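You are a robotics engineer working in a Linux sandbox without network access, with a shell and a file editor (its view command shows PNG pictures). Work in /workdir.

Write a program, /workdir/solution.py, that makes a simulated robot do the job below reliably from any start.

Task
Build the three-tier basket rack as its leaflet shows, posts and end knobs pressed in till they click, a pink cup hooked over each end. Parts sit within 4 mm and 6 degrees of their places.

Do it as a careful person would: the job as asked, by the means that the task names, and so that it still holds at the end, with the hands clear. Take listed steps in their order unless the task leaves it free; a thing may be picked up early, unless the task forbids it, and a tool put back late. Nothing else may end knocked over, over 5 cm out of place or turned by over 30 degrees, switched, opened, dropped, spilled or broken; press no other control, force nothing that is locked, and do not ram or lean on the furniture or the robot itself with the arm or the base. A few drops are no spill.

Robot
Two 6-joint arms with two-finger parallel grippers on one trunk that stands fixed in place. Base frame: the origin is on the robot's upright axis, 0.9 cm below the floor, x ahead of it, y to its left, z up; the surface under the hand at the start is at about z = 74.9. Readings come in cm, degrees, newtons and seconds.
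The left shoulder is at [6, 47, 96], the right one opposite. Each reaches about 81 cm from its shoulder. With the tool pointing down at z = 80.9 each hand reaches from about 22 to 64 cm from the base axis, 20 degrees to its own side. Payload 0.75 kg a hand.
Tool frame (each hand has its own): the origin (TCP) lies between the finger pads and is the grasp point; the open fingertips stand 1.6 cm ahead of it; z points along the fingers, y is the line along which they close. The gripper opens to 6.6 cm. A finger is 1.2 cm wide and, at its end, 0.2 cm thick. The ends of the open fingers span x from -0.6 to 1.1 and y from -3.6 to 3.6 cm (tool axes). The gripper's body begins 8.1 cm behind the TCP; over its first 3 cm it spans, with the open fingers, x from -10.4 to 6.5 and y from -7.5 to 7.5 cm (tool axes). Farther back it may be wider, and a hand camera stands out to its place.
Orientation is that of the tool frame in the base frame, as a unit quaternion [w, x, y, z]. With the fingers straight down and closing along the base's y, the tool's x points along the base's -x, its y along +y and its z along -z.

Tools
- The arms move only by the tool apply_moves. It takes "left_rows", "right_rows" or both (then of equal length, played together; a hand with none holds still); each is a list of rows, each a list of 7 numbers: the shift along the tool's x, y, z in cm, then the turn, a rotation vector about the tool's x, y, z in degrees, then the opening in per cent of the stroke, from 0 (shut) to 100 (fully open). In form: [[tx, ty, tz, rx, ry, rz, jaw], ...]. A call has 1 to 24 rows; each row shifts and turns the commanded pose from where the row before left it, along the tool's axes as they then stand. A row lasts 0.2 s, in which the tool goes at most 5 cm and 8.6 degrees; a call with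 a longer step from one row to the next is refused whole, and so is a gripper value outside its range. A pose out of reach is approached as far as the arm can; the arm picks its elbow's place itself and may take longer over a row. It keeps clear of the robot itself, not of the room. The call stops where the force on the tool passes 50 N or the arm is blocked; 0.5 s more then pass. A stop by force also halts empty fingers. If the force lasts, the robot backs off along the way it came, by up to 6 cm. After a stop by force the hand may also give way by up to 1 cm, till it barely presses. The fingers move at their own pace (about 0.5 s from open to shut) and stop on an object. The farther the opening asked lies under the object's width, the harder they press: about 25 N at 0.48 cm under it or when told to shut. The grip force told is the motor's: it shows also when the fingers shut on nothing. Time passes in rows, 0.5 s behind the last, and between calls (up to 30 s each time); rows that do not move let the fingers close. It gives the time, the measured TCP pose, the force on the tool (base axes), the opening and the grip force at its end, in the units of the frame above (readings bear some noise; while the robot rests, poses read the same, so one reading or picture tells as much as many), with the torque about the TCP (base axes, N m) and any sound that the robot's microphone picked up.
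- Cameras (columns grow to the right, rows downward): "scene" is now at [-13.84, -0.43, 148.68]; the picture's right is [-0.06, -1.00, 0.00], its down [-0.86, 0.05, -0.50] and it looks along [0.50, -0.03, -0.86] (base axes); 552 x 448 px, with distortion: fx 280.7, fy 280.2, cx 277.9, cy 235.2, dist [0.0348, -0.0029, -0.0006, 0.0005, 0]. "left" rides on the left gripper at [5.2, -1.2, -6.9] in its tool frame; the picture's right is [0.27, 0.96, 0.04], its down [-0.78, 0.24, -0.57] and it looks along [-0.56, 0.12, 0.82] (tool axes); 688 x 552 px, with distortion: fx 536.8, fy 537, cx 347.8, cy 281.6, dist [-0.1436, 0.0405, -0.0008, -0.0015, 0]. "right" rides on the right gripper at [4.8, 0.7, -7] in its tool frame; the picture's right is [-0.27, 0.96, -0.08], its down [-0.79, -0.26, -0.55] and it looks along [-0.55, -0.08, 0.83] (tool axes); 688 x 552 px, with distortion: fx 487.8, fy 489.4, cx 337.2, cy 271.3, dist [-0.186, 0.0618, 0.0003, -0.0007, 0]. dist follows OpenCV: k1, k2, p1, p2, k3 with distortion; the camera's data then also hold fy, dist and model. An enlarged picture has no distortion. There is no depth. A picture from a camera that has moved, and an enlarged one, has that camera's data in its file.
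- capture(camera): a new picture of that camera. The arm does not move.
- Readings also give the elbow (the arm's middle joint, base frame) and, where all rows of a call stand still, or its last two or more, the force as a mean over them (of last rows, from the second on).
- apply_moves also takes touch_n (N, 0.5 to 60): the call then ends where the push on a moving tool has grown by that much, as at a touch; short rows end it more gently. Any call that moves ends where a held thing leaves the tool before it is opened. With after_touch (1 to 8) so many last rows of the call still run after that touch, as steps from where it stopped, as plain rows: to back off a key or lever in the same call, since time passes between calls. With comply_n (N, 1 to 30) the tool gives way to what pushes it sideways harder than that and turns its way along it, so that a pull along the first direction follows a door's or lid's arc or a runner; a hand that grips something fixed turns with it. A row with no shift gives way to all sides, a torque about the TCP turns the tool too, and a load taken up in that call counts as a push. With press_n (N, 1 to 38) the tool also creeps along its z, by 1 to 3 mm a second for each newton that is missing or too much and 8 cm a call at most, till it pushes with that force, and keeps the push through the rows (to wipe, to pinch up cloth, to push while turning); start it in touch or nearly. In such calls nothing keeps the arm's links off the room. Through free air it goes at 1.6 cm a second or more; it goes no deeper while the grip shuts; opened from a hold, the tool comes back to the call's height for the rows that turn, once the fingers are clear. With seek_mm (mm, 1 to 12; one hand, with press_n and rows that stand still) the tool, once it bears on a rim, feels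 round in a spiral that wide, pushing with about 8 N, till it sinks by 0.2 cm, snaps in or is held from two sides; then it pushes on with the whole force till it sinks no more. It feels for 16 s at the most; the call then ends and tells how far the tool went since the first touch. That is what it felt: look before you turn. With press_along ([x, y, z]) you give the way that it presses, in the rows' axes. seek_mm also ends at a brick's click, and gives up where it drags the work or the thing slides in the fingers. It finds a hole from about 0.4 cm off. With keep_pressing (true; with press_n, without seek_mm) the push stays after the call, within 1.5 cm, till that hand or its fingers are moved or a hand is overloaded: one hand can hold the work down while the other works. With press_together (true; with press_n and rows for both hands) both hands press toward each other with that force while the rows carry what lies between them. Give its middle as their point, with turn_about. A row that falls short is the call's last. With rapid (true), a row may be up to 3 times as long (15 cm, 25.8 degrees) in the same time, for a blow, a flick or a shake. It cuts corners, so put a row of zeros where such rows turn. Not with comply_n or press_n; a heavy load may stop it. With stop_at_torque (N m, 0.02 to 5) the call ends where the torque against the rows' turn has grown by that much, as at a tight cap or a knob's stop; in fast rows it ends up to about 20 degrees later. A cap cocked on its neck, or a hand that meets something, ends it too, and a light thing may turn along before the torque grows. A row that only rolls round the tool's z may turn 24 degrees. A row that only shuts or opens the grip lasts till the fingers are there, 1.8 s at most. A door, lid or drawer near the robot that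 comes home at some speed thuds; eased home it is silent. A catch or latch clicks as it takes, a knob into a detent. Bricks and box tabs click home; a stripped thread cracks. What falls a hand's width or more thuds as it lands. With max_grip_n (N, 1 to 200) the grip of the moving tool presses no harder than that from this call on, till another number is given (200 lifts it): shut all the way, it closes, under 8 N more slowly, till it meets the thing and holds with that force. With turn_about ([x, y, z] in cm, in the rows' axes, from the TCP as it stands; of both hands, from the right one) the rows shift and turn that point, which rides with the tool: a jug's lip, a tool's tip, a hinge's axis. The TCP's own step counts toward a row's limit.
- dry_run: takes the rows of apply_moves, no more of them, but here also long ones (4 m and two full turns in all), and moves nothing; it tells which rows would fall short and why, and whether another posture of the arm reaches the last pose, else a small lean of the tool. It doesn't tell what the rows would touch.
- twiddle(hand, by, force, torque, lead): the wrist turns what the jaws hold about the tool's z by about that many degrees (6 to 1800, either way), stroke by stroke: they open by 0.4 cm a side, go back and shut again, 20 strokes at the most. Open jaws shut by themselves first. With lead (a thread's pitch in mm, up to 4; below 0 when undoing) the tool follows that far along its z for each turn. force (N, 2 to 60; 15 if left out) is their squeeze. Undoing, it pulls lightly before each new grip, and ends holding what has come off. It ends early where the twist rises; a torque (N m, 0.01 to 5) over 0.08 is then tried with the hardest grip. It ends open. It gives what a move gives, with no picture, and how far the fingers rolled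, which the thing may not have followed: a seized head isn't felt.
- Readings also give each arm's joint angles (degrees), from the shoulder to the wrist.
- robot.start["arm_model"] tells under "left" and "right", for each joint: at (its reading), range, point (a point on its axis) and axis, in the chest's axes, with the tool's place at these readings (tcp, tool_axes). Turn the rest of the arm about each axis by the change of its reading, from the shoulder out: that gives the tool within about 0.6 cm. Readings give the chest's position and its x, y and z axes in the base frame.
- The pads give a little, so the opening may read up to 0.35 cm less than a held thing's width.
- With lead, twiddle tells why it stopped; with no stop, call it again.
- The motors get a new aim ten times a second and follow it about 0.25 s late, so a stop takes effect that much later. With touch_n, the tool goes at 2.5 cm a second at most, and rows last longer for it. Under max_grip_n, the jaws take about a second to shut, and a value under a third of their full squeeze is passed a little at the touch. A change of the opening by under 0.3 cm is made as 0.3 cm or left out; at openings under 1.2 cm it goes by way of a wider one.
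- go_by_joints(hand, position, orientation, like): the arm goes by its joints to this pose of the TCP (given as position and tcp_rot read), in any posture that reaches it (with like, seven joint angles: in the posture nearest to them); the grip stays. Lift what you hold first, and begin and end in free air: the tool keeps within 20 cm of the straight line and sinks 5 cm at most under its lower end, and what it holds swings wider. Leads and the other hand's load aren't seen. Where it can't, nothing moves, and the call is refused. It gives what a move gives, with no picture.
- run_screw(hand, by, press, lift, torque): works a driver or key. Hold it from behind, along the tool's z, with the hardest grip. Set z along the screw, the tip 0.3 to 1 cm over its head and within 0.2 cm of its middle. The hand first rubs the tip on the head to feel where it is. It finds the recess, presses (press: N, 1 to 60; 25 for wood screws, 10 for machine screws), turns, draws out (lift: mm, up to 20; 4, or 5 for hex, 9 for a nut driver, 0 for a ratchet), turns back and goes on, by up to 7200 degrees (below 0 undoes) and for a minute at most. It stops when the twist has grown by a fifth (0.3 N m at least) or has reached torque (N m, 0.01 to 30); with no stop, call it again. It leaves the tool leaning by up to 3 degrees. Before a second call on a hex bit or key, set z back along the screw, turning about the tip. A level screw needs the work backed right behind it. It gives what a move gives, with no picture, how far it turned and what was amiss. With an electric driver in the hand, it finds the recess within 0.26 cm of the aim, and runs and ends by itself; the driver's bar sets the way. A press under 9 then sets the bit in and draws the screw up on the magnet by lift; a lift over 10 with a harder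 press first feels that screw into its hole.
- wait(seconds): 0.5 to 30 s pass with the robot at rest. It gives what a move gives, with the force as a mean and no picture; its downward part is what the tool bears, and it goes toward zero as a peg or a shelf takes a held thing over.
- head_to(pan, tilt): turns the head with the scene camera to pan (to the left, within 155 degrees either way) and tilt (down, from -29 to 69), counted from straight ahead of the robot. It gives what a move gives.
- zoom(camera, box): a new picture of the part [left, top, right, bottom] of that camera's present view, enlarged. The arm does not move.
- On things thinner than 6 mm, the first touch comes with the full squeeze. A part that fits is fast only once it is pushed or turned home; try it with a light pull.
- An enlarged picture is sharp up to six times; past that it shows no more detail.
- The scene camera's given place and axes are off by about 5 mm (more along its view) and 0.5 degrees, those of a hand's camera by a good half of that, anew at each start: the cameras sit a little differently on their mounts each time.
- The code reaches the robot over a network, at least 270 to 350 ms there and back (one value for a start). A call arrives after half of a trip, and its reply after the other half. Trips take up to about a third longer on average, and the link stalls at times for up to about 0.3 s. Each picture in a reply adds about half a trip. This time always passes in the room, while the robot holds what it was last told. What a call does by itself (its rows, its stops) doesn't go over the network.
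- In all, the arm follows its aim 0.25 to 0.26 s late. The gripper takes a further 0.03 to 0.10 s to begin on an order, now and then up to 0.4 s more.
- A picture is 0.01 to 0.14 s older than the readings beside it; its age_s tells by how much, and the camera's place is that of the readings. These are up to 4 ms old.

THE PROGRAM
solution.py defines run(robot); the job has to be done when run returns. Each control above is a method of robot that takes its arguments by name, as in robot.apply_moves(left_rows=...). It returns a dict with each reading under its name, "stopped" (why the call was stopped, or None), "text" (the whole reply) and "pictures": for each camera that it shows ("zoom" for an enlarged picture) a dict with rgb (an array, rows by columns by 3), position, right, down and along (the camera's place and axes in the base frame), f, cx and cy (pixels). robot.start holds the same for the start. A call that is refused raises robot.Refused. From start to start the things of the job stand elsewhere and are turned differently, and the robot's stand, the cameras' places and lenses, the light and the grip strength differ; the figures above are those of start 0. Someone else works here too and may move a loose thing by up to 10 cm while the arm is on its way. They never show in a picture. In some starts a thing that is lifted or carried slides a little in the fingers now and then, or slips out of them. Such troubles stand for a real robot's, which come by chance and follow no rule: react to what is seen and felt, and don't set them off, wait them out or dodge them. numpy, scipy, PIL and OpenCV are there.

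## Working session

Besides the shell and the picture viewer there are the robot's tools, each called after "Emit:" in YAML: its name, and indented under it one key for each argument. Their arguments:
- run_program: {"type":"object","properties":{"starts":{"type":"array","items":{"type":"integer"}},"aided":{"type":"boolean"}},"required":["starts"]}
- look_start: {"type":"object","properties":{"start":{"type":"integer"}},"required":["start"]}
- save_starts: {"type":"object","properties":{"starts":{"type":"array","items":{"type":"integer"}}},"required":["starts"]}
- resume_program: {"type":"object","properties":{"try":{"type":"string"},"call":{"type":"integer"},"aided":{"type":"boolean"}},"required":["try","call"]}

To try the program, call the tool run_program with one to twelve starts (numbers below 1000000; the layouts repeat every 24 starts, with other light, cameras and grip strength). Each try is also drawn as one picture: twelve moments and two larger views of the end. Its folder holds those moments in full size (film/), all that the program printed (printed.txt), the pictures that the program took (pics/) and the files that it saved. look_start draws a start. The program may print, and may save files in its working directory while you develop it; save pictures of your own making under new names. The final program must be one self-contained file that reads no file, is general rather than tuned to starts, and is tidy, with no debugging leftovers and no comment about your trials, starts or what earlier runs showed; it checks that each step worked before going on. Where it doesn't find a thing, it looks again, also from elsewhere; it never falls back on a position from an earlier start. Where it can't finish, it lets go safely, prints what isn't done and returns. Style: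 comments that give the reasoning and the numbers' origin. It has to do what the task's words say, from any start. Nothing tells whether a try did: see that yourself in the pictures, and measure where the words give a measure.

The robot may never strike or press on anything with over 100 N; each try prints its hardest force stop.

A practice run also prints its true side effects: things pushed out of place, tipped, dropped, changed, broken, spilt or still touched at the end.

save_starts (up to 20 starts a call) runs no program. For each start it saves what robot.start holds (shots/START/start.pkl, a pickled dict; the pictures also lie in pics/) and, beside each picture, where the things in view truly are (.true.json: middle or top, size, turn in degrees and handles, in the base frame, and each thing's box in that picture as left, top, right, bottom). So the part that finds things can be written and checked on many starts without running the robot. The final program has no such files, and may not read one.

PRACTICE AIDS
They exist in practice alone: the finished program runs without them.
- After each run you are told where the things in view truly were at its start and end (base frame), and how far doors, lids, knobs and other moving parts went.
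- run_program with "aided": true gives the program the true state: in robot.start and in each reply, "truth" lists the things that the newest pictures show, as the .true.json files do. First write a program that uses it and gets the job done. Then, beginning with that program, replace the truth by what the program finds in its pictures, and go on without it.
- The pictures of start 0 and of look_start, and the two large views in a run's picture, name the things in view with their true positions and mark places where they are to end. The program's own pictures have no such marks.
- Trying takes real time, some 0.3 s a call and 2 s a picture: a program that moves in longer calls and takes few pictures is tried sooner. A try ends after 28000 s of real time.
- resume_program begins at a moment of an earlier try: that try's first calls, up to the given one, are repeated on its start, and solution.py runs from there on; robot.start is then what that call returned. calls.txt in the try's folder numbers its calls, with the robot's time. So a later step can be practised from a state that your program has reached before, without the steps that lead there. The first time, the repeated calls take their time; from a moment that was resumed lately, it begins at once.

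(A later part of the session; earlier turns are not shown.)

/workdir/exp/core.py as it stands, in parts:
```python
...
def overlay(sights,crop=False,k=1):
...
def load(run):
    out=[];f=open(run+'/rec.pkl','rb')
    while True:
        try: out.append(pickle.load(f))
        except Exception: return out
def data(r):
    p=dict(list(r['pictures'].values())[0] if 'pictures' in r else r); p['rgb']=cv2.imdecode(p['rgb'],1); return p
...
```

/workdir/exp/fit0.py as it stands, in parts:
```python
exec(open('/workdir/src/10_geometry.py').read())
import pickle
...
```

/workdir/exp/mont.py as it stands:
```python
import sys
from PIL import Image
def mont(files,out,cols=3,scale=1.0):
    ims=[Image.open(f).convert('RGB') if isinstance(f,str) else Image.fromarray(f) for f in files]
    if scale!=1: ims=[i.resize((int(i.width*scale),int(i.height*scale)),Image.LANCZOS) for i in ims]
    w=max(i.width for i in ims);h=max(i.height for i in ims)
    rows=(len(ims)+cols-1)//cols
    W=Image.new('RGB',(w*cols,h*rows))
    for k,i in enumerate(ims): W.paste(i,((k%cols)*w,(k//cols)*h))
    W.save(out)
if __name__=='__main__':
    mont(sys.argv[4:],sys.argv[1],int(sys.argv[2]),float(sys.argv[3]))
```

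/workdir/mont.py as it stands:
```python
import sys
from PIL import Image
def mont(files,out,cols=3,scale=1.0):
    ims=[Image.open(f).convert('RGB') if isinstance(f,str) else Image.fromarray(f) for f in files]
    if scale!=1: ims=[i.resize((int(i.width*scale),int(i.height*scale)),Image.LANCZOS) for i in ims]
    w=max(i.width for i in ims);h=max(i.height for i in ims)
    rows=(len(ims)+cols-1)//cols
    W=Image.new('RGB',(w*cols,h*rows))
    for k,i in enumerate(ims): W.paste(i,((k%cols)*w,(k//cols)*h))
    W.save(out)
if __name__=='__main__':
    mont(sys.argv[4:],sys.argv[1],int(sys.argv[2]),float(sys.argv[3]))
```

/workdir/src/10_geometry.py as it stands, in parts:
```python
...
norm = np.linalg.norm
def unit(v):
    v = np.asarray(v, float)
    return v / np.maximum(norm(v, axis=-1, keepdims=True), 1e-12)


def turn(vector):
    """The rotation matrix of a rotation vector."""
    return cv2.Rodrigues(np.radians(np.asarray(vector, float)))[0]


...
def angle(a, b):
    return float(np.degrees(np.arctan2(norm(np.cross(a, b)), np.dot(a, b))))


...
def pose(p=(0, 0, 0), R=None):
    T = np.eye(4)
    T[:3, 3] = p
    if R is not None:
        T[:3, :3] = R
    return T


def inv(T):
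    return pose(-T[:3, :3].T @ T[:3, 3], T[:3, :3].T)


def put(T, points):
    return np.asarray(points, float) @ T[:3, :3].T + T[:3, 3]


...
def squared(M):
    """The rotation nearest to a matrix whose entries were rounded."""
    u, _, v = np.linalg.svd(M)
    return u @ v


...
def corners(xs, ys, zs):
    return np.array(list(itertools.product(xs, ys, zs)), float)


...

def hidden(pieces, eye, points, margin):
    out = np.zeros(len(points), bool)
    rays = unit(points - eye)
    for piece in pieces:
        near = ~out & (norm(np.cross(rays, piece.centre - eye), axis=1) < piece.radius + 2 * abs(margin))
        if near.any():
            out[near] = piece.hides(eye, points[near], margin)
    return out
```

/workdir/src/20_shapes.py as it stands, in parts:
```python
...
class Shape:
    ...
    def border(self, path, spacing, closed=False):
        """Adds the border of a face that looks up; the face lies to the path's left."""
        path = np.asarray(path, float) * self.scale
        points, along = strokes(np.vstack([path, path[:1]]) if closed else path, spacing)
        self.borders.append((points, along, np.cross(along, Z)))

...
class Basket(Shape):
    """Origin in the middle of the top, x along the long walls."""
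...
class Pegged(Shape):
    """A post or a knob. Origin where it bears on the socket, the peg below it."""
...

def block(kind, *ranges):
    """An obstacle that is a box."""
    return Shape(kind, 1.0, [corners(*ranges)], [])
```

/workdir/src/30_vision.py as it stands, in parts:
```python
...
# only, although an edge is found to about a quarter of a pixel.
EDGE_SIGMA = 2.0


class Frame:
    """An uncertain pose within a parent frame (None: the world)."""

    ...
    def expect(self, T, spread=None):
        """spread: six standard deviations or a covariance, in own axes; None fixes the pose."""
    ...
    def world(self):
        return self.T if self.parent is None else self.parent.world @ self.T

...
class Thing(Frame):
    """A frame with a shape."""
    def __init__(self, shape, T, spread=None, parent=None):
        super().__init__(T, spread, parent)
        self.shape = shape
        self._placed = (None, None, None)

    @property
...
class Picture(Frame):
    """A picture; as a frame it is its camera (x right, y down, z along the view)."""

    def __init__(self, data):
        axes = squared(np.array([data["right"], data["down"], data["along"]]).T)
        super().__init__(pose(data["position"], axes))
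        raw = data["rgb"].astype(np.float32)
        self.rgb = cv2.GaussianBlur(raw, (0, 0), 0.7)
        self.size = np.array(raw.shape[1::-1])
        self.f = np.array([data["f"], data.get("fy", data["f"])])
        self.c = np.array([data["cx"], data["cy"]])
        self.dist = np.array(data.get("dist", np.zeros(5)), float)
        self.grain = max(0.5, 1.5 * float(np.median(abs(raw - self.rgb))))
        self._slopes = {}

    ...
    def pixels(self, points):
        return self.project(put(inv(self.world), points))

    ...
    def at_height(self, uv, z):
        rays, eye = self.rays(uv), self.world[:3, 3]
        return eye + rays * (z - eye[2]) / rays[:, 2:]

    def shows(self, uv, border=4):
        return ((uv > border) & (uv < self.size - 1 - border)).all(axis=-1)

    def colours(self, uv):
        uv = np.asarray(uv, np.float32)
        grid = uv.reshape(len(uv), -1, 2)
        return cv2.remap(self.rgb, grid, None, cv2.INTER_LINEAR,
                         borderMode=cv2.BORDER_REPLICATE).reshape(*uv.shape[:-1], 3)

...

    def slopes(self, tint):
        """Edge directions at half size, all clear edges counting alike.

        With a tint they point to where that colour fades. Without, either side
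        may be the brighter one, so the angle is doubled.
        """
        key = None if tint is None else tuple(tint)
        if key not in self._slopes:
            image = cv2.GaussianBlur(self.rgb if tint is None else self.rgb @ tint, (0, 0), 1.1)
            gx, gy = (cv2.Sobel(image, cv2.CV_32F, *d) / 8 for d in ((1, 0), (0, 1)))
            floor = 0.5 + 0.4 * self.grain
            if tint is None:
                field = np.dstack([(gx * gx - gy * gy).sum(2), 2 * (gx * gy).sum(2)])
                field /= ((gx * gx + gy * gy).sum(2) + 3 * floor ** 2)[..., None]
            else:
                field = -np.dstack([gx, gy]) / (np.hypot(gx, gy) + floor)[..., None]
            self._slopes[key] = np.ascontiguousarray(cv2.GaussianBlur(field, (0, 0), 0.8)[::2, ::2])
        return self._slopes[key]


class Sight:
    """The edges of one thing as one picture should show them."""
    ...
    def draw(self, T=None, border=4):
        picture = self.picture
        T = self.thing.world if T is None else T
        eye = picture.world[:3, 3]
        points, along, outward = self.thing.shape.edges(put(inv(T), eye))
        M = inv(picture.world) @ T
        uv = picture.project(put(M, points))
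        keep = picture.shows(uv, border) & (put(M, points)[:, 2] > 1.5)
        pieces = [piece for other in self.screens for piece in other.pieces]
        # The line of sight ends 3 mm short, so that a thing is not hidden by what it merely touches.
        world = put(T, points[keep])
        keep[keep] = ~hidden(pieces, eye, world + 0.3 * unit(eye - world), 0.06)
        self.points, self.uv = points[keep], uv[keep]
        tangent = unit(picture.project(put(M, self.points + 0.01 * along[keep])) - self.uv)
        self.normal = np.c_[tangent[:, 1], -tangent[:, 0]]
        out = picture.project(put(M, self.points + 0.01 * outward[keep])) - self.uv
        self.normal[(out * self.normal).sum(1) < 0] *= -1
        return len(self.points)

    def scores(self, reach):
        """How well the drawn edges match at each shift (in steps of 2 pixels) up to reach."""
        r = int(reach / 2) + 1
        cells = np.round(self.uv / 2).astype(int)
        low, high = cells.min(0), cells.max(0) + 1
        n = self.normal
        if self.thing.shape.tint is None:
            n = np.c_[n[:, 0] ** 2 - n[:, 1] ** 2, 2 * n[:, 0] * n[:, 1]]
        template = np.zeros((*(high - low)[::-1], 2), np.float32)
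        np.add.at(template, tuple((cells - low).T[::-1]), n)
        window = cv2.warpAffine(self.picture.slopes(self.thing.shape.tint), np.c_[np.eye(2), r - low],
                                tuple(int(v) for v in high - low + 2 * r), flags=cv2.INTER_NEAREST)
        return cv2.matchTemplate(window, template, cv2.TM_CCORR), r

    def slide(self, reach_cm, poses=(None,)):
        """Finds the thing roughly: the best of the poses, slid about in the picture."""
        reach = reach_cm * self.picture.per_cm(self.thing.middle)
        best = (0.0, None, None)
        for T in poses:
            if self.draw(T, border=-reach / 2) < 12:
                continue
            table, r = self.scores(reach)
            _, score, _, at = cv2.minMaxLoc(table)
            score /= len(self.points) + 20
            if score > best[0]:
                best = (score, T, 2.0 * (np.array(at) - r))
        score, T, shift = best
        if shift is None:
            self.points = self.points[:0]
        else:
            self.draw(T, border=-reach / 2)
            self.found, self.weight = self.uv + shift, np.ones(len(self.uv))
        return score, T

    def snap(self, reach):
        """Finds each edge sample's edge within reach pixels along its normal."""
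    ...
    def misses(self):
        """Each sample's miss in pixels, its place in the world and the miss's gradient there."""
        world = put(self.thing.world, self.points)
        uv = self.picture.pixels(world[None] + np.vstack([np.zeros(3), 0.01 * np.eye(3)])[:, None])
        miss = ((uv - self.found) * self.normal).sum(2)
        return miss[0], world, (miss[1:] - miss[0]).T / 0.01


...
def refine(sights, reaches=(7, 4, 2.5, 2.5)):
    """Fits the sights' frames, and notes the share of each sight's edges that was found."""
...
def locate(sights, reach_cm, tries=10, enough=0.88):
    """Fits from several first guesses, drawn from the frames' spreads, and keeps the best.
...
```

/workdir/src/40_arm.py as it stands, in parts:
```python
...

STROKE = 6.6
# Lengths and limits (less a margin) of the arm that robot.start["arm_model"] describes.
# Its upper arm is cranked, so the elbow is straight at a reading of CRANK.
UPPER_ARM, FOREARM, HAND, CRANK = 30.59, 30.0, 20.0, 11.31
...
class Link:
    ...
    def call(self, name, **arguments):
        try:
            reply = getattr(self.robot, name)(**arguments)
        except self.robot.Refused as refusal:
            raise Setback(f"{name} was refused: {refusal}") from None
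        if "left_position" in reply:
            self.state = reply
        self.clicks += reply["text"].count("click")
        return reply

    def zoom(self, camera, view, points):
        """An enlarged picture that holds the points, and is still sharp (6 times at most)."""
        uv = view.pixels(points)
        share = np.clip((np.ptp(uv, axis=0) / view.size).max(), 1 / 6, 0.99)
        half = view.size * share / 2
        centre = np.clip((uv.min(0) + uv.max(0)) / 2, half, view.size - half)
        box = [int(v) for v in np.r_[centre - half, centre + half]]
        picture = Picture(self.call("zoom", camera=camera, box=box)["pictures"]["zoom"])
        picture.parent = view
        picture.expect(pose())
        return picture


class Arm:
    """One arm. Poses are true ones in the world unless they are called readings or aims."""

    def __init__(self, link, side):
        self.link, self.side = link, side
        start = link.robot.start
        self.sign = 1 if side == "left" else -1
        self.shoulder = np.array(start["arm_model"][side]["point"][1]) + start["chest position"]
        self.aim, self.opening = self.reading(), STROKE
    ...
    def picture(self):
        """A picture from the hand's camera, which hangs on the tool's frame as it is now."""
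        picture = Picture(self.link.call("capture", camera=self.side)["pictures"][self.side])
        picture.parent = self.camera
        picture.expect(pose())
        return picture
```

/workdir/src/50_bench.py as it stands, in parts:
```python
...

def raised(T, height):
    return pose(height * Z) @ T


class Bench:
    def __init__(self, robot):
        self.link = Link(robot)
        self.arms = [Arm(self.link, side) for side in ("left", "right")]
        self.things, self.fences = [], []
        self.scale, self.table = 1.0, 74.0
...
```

```bash
cd /workdir
python3 - <<'EOF'
p='/workdir/src/10_geometry.py'; s=open(p).read()
s=s.replace('''def hidden(''','''class Patch:
    """A low obstacle of any outline, given as a mask on a grid of points."""

    def __init__(self, grid, mask):
        self.origin, self.step = grid[0, 0], grid[1, 0, 0] - grid[0, 0, 0]
        self.map = (ndimage.distance_transform_edt(~mask) - ndimage.distance_transform_edt(mask)) * self.step
        self.centre, self.radius = self.origin, np.inf

    def distance(self, points):
        cells = ((points - self.origin)[:, :2] / self.step).T
        beside = ndimage.map_coordinates(self.map, cells, order=1, mode="nearest")
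        return np.maximum(beside, points[:, 2] - self.origin[2])


def hidden(''')
s=s.replace('''def inv(T):''','''def raised(T, height):
    return pose(height * Z) @ T


def spun(degrees):
    return pose(R=turn(Z * degrees))


def inv(T):''')
open(p,'w').write(s)

p='/workdir/src/20_shapes.py'; s=open(p).read()
a=s.index('def block(')
s=s[:a]+'''class Verge(Shape):
    """A straight edge along y, where the bright table (on its -x side) ends."""

    tint = np.float32([0.45, 0.45, 0.45])

    def __init__(self, length):
        super().__init__("verge", 1.0, [corners((-1, 1), (-length / 2, length / 2), (-0.1, 0))], [])
        self.border([(0, -length / 2, 0), (0, length / 2, 0)], length / 150)


'''
open(p,'w').write(s)

p='/workdir/src/30_vision.py'; s=open(p).read()
s=s.replace('''        self.shape = shape
        self._placed''','''        self.shape = shape
        self.sunk = False  # its peg is out of sight in a hole
        self._placed''')
s=s.replace('''        pieces = [piece for other in self.screens for piece in other.pieces]
''','''        keep &= (points[:, 2] > -0.01) | (not self.thing.sunk)
        ray = unit(put(T, self.thing.shape.middle) - eye)
        pieces = [piece for other in self.screens
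                  if norm(np.cross(ray, other.middle - eye)) < other.shape.radius + 1.5 * self.thing.shape.radius
                  for piece in other.pieces]
''')
a=s.index('    def scores('); b=s.index('    def slide(')
s=s[:a]+'''    def scores(self, reach, field):
        """How well the drawn edges match at each shift (in steps of 2 pixels) up to reach.

        field holds the picture's slopes and, as a third layer or not at all, where it has the thing's colour.
        """
        r = int(reach / 2) + 1
        cells, inner = (np.round((self.uv - k * self.normal) / 2).astype(int) for k in (0, 2))
        low, high = cells.min(0) - 2, cells.max(0) + 3
        n = self.normal
        if self.thing.shape.tint is None:
            n = np.c_[n[:, 0] ** 2 - n[:, 1] ** 2, 2 * n[:, 0] * n[:, 1]]
        template = np.zeros((*(high - low)[::-1], field.shape[2]), np.float32)
        np.add.at(template[..., :2], tuple((cells - low).T[::-1]), n)
        np.add.at(template[..., 2:], tuple((inner - low).T[::-1]), 0.6)
        window = cv2.warpAffine(field, np.c_[np.eye(2), r - low], tuple(int(v) for v in high - low + 2 * r),
                                flags=cv2.INTER_NEAREST)
        _, score, _, at = cv2.minMaxLoc(cv2.matchTemplate(window, template, cv2.TM_CCORR))
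        return score / (len(cells) + 10), 2.0 * (np.array(at) - r)

'''+s[b:]
s=s.replace('''            table, r = self.scores(reach)
            _, score, _, at = cv2.minMaxLoc(table)
            score /= len(self.points) + 20
            if score > best[0]:
                best = (score, T, 2.0 * (np.array(at) - r))
''','''            score, shift = self.scores(reach, self.picture.slopes(self.thing.shape.tint))
            if score > best[0]:
                best = (score, T, shift)
''')
s=s.replace('''    def __init__(self, data):
        axes = squared(np.array([data["right"], data["down"], data["along"]]).T)
        super().__init__(pose(data["position"], axes))
''','''    def __init__(self, data, camera=None):
        axes = squared(np.array([data["right"], data["down"], data["along"]]).T)
        super().__init__(pose() if camera else pose(data["position"], axes), parent=camera)
''')
s=s.replace('''    def slopes(self, tint):''','''    def stain(self, kind, grey):
        """Where the picture has a kind's colour; grey is the table's, which undoes the colour cast."""
        hue, strength, light = cv2.split(cv2.cvtColor(self.rgb / np.float32(grey), cv2.COLOR_RGB2HSV))
        if kind in HUES:
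            low, high = HUES[kind]
            return ((hue - low) % 360 < high - low) & (strength > 0.2) & (strength * light > 0.2)
        if kind == "short post":
            return (strength < 0.3) & (light > 0.4) & (light < 1.3)
        return (strength < 0.2) & (light > 1.15)

    def slopes(self, tint):''')
s=s.replace('''EDGE_SIGMA = 2.0
''','''EDGE_SIGMA = 2.0
# Ranges of hue, with their limits midway between the kit's colours.
HUES = {"wood": (12, 40), "divider": (40, 70), "green": (120, 186), "blue": (188, 227), "purple": (228, 280),
        "cup": (320, 370)}
''')
open(p,'w').write(s)

p='/workdir/src/40_arm.py'; s=open(p).read()
a=s.index('    def zoom('); b=s.index('class Arm:')
s=s[:a].rstrip()+'\n\n\n'+s[b:]
s=s.replace('''self.clicks += reply["text"].count("click")''','''self.clicks += any(sound in str(reply.get("heard")) for sound in ("snap", "click"))''')
s=s.replace('''        picture = Picture(self.link.call("capture", camera=self.side)["pictures"][self.side])
        picture.parent = self.camera
        picture.expect(pose())
        return picture
''','''        return Picture(self.link.call("capture", camera=self.side)["pictures"][self.side], self.camera)
''')
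s=s.replace('''class Arm:''','''class Head:
    """The scene camera. It is turned to the work once and then stays, so its error stays too."""

    def __init__(self, link):
        self.link = link
        link.call("head_to", pan=0, tilt=52)
        self.view = Picture(link.call("capture", camera="scene")["pictures"]["scene"])
        bare_table = corners(range(24, 34), range(-30, 30, 2), [SURFACE])
        self.grey = np.median(self.view.colours(self.view.pixels(bare_table)), axis=0)

    def enlarge(self, centre, share):
        half = self.view.size * share / 2
        centre = np.clip(centre, half, self.view.size - half)
        box = [int(v) for v in np.r_[centre - half, centre + half]]
        return self.link.call("zoom", camera="scene", box=box)["pictures"]["zoom"]

    def zoom(self, things, margin=1.5):
        """An enlarged picture that holds the things, and is still sharp (6 times at most)."""
        uv = self.view.pixels(np.vstack([put(thing.world, thing.shape.points) for thing in things]))
        span = np.ptp(uv, axis=0) + 2 * margin * self.view.per_cm(things[0].middle)
        share = np.clip((span / self.view.size).max(), 1 / 6, 0.99)
        return Picture(self.enlarge((uv.min(0) + uv.max(0)) / 2, share), self.view)

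    def survey(self):
        """The whole place of work as one picture, joined from six that are enlarged four times."""
        middle = self.view.pixels([48, -4, SURFACE])
        return self.join([self.enlarge(middle + 0.24 * self.view.size * step, 0.25)
                          for step in itertools.product((-1, 0, 1), (-0.5, 0.5))])

    def join(self, tiles):
        f = 4 * self.view.f[0]
        firsts = np.array([-np.array([tile["cx"], tile["cy"]]) * f / tile["f"] for tile in tiles])
        lasts = firsts + [np.array(tile["rgb"].shape[1::-1]) * f / tile["f"] for tile in tiles]
        origin = firsts.min(0)
        size = tuple(int(v) for v in lasts.max(0) - origin)
        rgb = np.zeros((*size[::-1], 3), np.uint8)
        for tile, first in zip(tiles, firsts):
            cv2.warpAffine(tile["rgb"], np.c_[np.eye(2) * f / tile["f"], first - origin], size, rgb,
                           borderMode=cv2.BORDER_TRANSPARENT)
        return Picture({**tiles[0], "rgb": rgb, "f": f, "fy": f, "cx": -origin[0], "cy": -origin[1]}, self.view)


class Arm:''')
s=s.replace('''STROKE = 6.6
''','''STROKE = 6.6
SURFACE = 74.9  # the height of the work as the task gives it, good to about 1 cm
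''')
open(p,'w').write(s)
EOF
cat > src/45_finding.py <<'EOF'
# ----------------------------------------------------------------------------
# Finding parts in the scene camera's picture of the whole place of work.
# ----------------------------------------------------------------------------


def shape_of(kind, scale):
    if kind in Basket.COLOURS:
        return Basket(kind, scale)
    return {"divider": Divider, "cup": Cup}[kind](scale) if kind in ("divider", "cup") else Pegged(kind, scale)


def resting(shape, R):
    """The pose in which a shape, turned by R, rests on z = 0 with its middle over the origin."""
    return pose([*-(R @ shape.middle)[:2], -(shape.points @ R[2]).min()], R)


def stances(shape):
    """The ways in which a part may rest, as groups of poses, the usual group first."""
    def all_round(leans, step, period=360):
        return [resting(shape, turn(Z * yaw) @ turn(lean)) for lean in leans for yaw in np.arange(0, period, step)]

    if isinstance(shape, Basket):
        return [all_round([0 * X], 3, 180)]
    if isinstance(shape, Divider):
        return [[raised(T, 0.55) for T in all_round([0 * X], 2, 180)], all_round([90 * X], 3, 180)]
    if isinstance(shape, Cup):
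        return [all_round([0 * X], 6), all_round([-90 * Y, 81 * Y, 90 * X, -90 * X, 180 * X], 8)]
    # In their wooden holders the pegs end 2 mm above the mat.
    standing = [raised(resting(shape, np.eye(3)), 0.2)]
    if shape.kind == "knob":
        return [standing + all_round([180 * X], 360) + all_round([65 * X, 96 * X, 148 * X], 24)]
    return [standing, all_round([92 * X], 6), all_round([72 * X, 108 * X], 6)]


def silhouette(picture, things):
    mask = np.zeros(picture.size[::-1], np.uint8)
    for thing in things:
        for piece in thing.pieces:
            cv2.fillConvexPoly(mask, cv2.convexHull(picture.pixels(piece.points).round().astype(np.int32)), 1)
    return mask > 0


def share_in(mask, uv):
    return ndimage.map_coordinates(mask, uv.T[::-1], order=0).mean()


def merit(sight, stain):
    """How well a fitted sight is borne out, 1 at best: by its edges and by the colour inside them."""
    if sight.count < 20:
        return 0.0
    shape = sight.thing.shape
    inside = min(1.0, share_in(stain, sight.uv - 2.5 * sight.normal) / (0.55 if shape.tint is None else 0.75))
    found = np.mean(sight.weight * (abs(sight.misses()[0]) < 1.3))
    # White that runs on beyond a knob's outline belongs to its peg, or to some other thing.
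    spill = share_in(stain, sight.uv + 4 * sight.normal) if shape.kind == "knob" else 0.0
    return (sight.support + found) / 2 * inside - 0.7 * spill


def guesses(picture, shape, poses, stain, ground):
    """Rough poses of a shape all over the picture, the likeliest first."""
    field = np.dstack([picture.slopes(shape.tint), np.float32(stain[::2, ::2])])
    busy = stain[::2, ::2] & (norm(field[..., :2], axis=2) > 0.4)
    probe = Sight(picture, Thing(shape, pose()))
    out = []
    # Within a cell of 8 cm the perspective changes too little to matter.
    for x, y in itertools.product(range(23, 84, 8), range(-52, 46, 8)):
        spot = np.array([x, y, ground(x, y)])
        per_cm = picture.per_cm(spot)
        u, v = picture.pixels(spot + put(poses[0], shape.middle)) / 2
        r = (4 + shape.radius / 2) * per_cm / 2
        if busy[max(int(v - r), 0):max(int(v + r), 0), max(int(u - r), 0):max(int(u + r), 0)].sum() < 25:
            continue
        for T in poses:
            probe.thing.sunk = isinstance(shape, Pegged) and T[2, 2] > 0.99
            if probe.draw(pose(spot) @ T, border=-60) > 12:
                score, shift = probe.scores(4.5 * per_cm, field)
                uv = picture.pixels(spot + put(T, shape.middle)) + shift
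                at = spot
                for _ in range(2):
                    at = picture.at_height(uv, ground(*at[:2]) + put(T, shape.middle)[2])[0]
                out.append((score, pose(at - put(T, shape.middle)) @ T))
    return [T for _, T in sorted(out, key=lambda guess: -guess[0])]


def search(picture, grey, shape, wanted, known, ground):
    """Up to so many things of a shape that are not among the known ones."""
    colour = picture.stain(shape.kind, grey)
    found = []
    for poses in stances(shape):
        def unexplained():
            return colour & ~silhouette(picture, [t for t in known + found if not isinstance(t.shape, Basket)])

        if len(found) >= wanted:
            break
        stain = unexplained()
        trials = {}
        for T in guesses(picture, shape, poses, stain, ground)[:15 + 15 * wanted]:
            thing = Thing(shape, T)
            thing.sunk = isinstance(shape, Pegged) and T[2, 2] > 0.99
            loosen(thing, 1.0)
            trials[thing] = None
        while trials and len(found) < wanted:
            for thing in [thing for thing in trials if trials[thing] is None]:
                thing.T = thing.prior.copy()
                sight = Sight(picture, thing, known + found)
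                refine([sight], (8, 5, 3, 2.5))
                crowded = any(norm(thing.middle - t.middle) < 1.2 for t in known + found if t.shape.kind == shape.kind)
                trials[thing] = 0.0 if crowded else merit(sight, stain)
            best = max(trials, key=trials.get)
            print('   ', shape.kind, round(trials[best], 2), best.middle, round(angle(best.T[:3, 2], Z)))
            if trials.pop(best) < 0.55:
                break
            found.append(best)
            stain = unexplained()
            trials.update({t: None for t in trials if norm(t.middle - best.middle) < 2 * shape.radius + 2})
    return found


def loosen(thing, slack):
    """Lets fits shift a resting thing by about slack, and lift or tip it as far as such a thing may be."""
    lean = 1.5 if thing.sunk else 30 / thing.shape.radius
    R = np.kron(np.eye(2), thing.world[:3, :3])
    spread = np.array([slack, slack, 0.15 if thing.sunk else 0.5, lean, lean, 2 * lean])
    thing.expect(thing.T, R.T @ np.diag(spread ** 2) @ R)


EOF
cat > exp/t15.py <<'EOF'
from core import *
ims=[]
for run in sorted(glob.glob('runs/009*')):
    L=load(run); h=Head.__new__(Head); h.view=Picture(data(L[4][2])); tr=L[4][2]['truth']; s=tr[0]['size'][0]/22.5; z=tr[0]['foot_top_z'][0]
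    Bs=[Thing(Basket(t['name'].split()[0],s),pose([*t['centre'][:2],t['foot_top_z'][1]],turn(Z*t['yaw'])),[.04,.04,.04,.01,.01,.4]) for t in tr[:3]]
    h.view.expect(h.view.T,[.5,.5,.8,.5,.5,.5]); locate([Sight(Picture(data(L[5+k][2]),h.view),Bs[k]) for k in range(3)],2.5); h.view.expect(h.view.T)
    grey=np.median(h.view.colours(h.view.pixels(corners(range(24, 34), range(-30, 30, 2), [SURFACE]))), axis=0)
    p=h.join([data(L[i][2]) for i in (8,9,10,11,12,13)]); known=[]; print(run,p.size,p.grain)
    for kind,n in(('purple',1),('green',1),('blue',1),('cup',3),('divider',5),('long post',5),('short post',5),('knob',5)):
        t0=time.time(); known+=search(p,grey,shape_of(kind,s),n,known,lambda x,y:z-(x<38)); print(kind,round(time.time()-t0,1))
    S=[Sight(p,t,known) for t in known]
    for x in S: x.snap(2.5)
    im=overlay(S); u,v=p.pixels([48,-4,75]).astype(int); ims.append(im[max(v-330,0):v+300,u-650:u+650])
cv2.imwrite('pics/m.png',np.vstack(ims)[...,::-1])
EOF
python3 exp/t15.py
```

```text
runs/009_start10 [1510  716] 0.7305679321289062
    purple 0.97 [53.94 -0.29 77.57] 0
purple 9.5
    green 0.97 [ 70.37 -26.34  77.19] 0
green 6.7
    blue 0.94 [59.8  26.09 77.17] 0
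blue 7.6
    cup 0.83 [ 44.47 -34.54  77.82] 0
    cup 0.81 [ 52.16 -34.41  77.84] 0
    cup 0.0 [ 50.97 -31.89  77.91] 2
    cup 0.17 [75.72 19.57 78.01] 179
cup 11.5
    divider 0.23 [ 42.3  -20.94  77.54] 1
    divider 0.15 [ 44.66 -32.6   75.08] 102
divider 6.6
    long post 1.0 [42.37 14.8  80.34] 0
    long post 0.98 [41.68 25.47 80.34] 0
    long post 0.98 [46.72 31.17 80.32] 0
    long post 0.73 [73.62  3.44 80.33] 0
    long post 0.7 [74.6  15.84 80.32] 1
long post 1.0
    short post 1.0 [42.03 20.13 79.21] 0
    short post 0.96 [41.33 30.81 79.2 ] 0
    short post 0.69 [48.85 21.04 79.21] 0
    short post 0.6 [ 41.07 -12.64  79.21] 0
    short post 0.57 [ 52.41 -28.13  79.23] 0
short post 1.4
    knob 1.0 [42.56 -4.45 76.53] 66
    knob 1.0 [41.49  5.89 77.05] 0
    knob 1.0 [34.69  8.14 75.92] 180
    knob 0.98 [42.38  0.77 76.65] 65
    knob 0.17 [71.71 41.47 76.26] 80
knob 4.8
runs/009_start13 [1322  626] 0.6423826217651367
    purple 1.0 [ 53.28 -12.2   78.06] 0
purple 5.9
    green 0.98 [60.97 15.37 77.66] 0
green 6.1
    blue 0.96 [ 64.53 -42.72  77.69] 0
blue 6.8
    cup 0.88 [ 40.04 -49.53  78.41] 0
    cup 0.81 [ 46.72 -47.64  78.39] 0
    cup 0.0 [ 45.28 -45.65  78.46] 3
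    cup 0.19 [74.48  8.25 78.16] 81
cup 11.0
    divider 0.96 [ 39.49 -33.62  78.02] 1
    divider 0.96 [ 48.99 -33.31  78.34] 7
    divider 0.71 [ 42.87 -33.61  78.02] 2
    divider 0.38 [ 83.88 -24.4   77.99] 8
    divider 0.73 [ 84.5  -25.9   75.51] 91
    divider 0.2 [ 86.86 -26.51  75.8 ] 90
divider 7.0
    long post 0.99 [43.13 16.08 80.53] 0
    long post 0.98 [42.32 20.83 80.54] 0
    long post 0.98 [43.94 11.34 80.53] 0
    long post 0.99 [48.63 12.13 80.53] 0
    long post 0.62 [71.94  6.15 80.52] 1
long post 0.9
    short post 1.0 [49.42  7.4  79.52] 0
    short post 1.0 [47.82 16.88 79.52] 0
    short post 0.96 [44.7   6.59 79.51] 0
    short post 0.71 [71.93 29.22 79.5 ] 0
    short post 0.66 [72.91 49.04 79.53] 1
short post 1.5
    knob 1.0 [41.28 -5.55 77.51] 165
    knob 0.99 [ 41.85 -10.3   77.05] 66
    knob 0.98 [ 41.69 -14.9   77.48] 164
    knob 0.98 [31.67  2.14 75.91] 42
    knob 0.22 [83.19 -3.14 76.9 ] 74
knob 4.6
runs/009_start16 [1413  673] 1.0435924530029297
    purple 0.97 [55.36  1.22 76.37] 0
purple 8.1
    green 0.95 [ 73.89 -29.16  76.  ] 0
green 5.9
    blue 0.94 [62.58 29.14 76.03] 0
blue 5.6
    cup 0.89 [ 47.34 -33.57  76.76] 0
    cup 0.8 [ 55.56 -35.75  76.75] 0
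    cup 0.03 [ 49.6  -34.83  76.76] 1
    cup 0.21 [78.65 24.4  76.82] 87
cup 9.3
    divider 0.98 [ 49.86 -25.96  76.63] 1
    divider 0.95 [ 49.35 -22.52  76.39] 1
    divider 0.88 [ 48.45 -18.92  76.45] 3
    divider 0.85 [ 48.85 -15.14  76.34] 11
    divider 0.49 [ 47.26 -15.59  76.41] 6
    divider 0.12 [ 50.86 -15.29  73.92] 113
divider 8.8
    long post 0.99 [43.58 22.69 79.12] 0
    long post 0.99 [43.52 17.48 79.11] 0
    long post 0.98 [43.76 33.12 79.11] 0
    long post 0.95 [48.84 22.62 79.1 ] 1
    long post 0.73 [75.72  8.06 79.1 ] 0
long post 1.0
    short post 0.99 [48.84 27.8  78.  ] 0
    short post 0.98 [43.62 27.87 78.  ] 0
    short post 0.76 [44.01 13.17 77.99] 0
    short post 0.69 [84.86 -5.56 78.01] 1
    short post 0.66 [42.65 44.82 78.01] 1
short post 1.4
    knob 1.0 [44.93 -3.24 75.86] 167
    knob 1.0 [43.96  1.79 75.9 ] 0
    knob 1.0 [ 38.91 -16.29  75.03] 89
    knob 0.99 [37.03 14.51 74.27] 69
    knob 0.44 [74.3  38.75 75.59] 161
knob 3.3Traceback (most recent call last):
  File "/workdir/exp/t15.py", line 14, in <module>
    cv2.imwrite('pics/m.png',np.vstack(ims)[...,::-1])
                             ~~~~~~~~~^^^^^
    return _nx.concatenate(arrs, 0, dtype=dtype, casting=casting)
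           ~~~~~~~~~~~~~~~^^^^^^^^^^^^^^^^^^^^^^^^^^^^^^^^^^^^^^^
ValueError: all the input array dimensions except for the concatenation axis must match exactly, but along dimension 1, the array at index 0 has size 1300 and the array at index 1 has size 1292
```

```bash
cd /workdir && cat > exp/t16.py <<'EOF'
from core import *
ims=[]
def rep(p,grey,name):
    G=corners(np.arange(36,58,.1),np.arange(-40,36,.1),[77]); uv=p.pixels(G); uv=uv[p.shows(uv)].astype(int); c=p.rgb[uv[:,1],uv[:,0]]
    white=np.median(c[c.min(1)>np.percentile(c.min(1),99.3)],0)
    print(name,grey/grey.mean(),white/white.mean(),white.mean()/grey.mean())
    for g in(grey,white):
        h,s,v=cv2.cvtColor(np.float32(c/g*g.mean()/grey.mean())[None],cv2.COLOR_RGB2HSV)[0].T; k=(s>.3)&(s*v>.25)
        print('   ',np.histogram(h[k],np.arange(12,70,3))[0]//100)
for run in sorted(glob.glob('runs/009*')):
    L=load(run); h=Head.__new__(Head); h.view=Picture(data(L[4][2]))
    grey=np.median(h.view.colours(h.view.pixels(corners(range(24, 34), range(-30, 30, 2), [SURFACE]))), axis=0)
    p=h.join([data(L[i][2]) for i in (8,9,10,11,12,13)]); rep(p,grey,run)
    u,v=p.pixels([46,-2,77]).astype(int); ims.append(np.clip(p.rgb[v-130:v+150,u-500:u+500]*1.3,0,255).astype(np.uint8))
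for f in sorted(glob.glob('runs/005*/survey.pkl')):
    s=pickle.load(open(f,'rb')); v=Picture(s[0]['pictures']['scene']); grey=np.median(v.colours(v.pixels(corners(range(24, 34), range(-30, 30, 2), [SURFACE]))), axis=0)
    rep(Picture(s[2]['pictures']['zoom']),grey,f)
cv2.imwrite('pics/m.png',cv2.resize(np.vstack(ims[:2])[...,::-1],None,fx=1.6,fy=1.6))
EOF
python3 exp/t16.py
```

```text
runs/009_start10 [0.92 1.06 1.02] [0.96 1.03 1.01] 1.8436542
    [  0  11 137  81   4   2   2  11 118  33   0   0   0   0   0   0   0   0   0]
    [  0   0   0  44 131  50   3   2   3  72  75  11   1   0   0   0   0   0   0]
runs/009_start13 [0.85 0.99 1.16] [0.89 0.98 1.13] 1.5972155
    [  0   0   3 115  82   4   3   4  43  78   5   0   0   0   0   0   0   0   0]
    [  0   0   0  24 130  39   4   2   5  55  61   8   0   0   0   0   0   0   0]
runs/009_start16 [0.9 1.  1.1] [0.95 0.98 1.07] 1.6638402
    [  0   0   0   2  35 169  38   3   3   8  62  29   0   0   0   0   0   0   0]
    [  0   0   0   0   0  21 135  75   4   3   4  40  43  10   0   0   0   0   0]
runs/005_start1/survey.pkl [0.93 1.02 1.06] [0.95 1.   1.05] 1.7125163
    [  0   0  15 136  54   4   3   4  13 113  25   0   0   0   0   0   0   0   0]
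    [  0   0   0  16 147  37   4   3   4  24 113  13   0   0   0   0   0   0   0]
runs/005_start2/survey.pkl [0.85 1.04 1.11] [0.9  1.03 1.07] 1.4420904
    [  0   0   0  58 126   4   4  11  52 140   5   0   0   0   0   0   0   0   0]
    [  0   0   0   8 112  37   3   4  12  50 136   8   0   0   0   0   0   0   0]
runs/005_start3/survey.pkl [0.85 1.02 1.13] [0.91 1.02 1.07] 1.4485514
    [  0   0   0   3 150  46   2   5   4  85  43   0   0   0   0   0   0   0   0]
    [  0   0   0   0  22 143  13   1   4   2  56  68   4   0   0   0   0   0   0]
runs/005_start4/survey.pkl [0.89 1.05 1.06] [0.97 1.02 1.01] 1.6834359
    [  0   1  37 163  33   2   5  10 131  28   1   0   0   0   0   0   0   0   0]
    [  0   0   0   4  96  84  27   3   4  14 115  34   2   1   1   0   0   0   0]
runs/005_start5/survey.pkl [0.94 0.97 1.09] [0.97 0.97 1.07] 1.8264456
    [  0   0   0   2  96 114   4  10  14  51  95  18   3   0   0   0   0   0   0]
    [  0   0   0   0  33 155  13   7  11  17  90  52  12   3   0   0   0   0   0]
runs/005_start7/survey.pkl [0.86 1.06 1.08] [0.93 1.02 1.05] 1.3465494
    [  0   0   7  46 116  15   5   6  23  91  23   0   0   0   0   0   0   0   0]
    [  0   0   0   0   0  22 109  34   4   4   9  74  51   2   0   0   0   0   0]
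```

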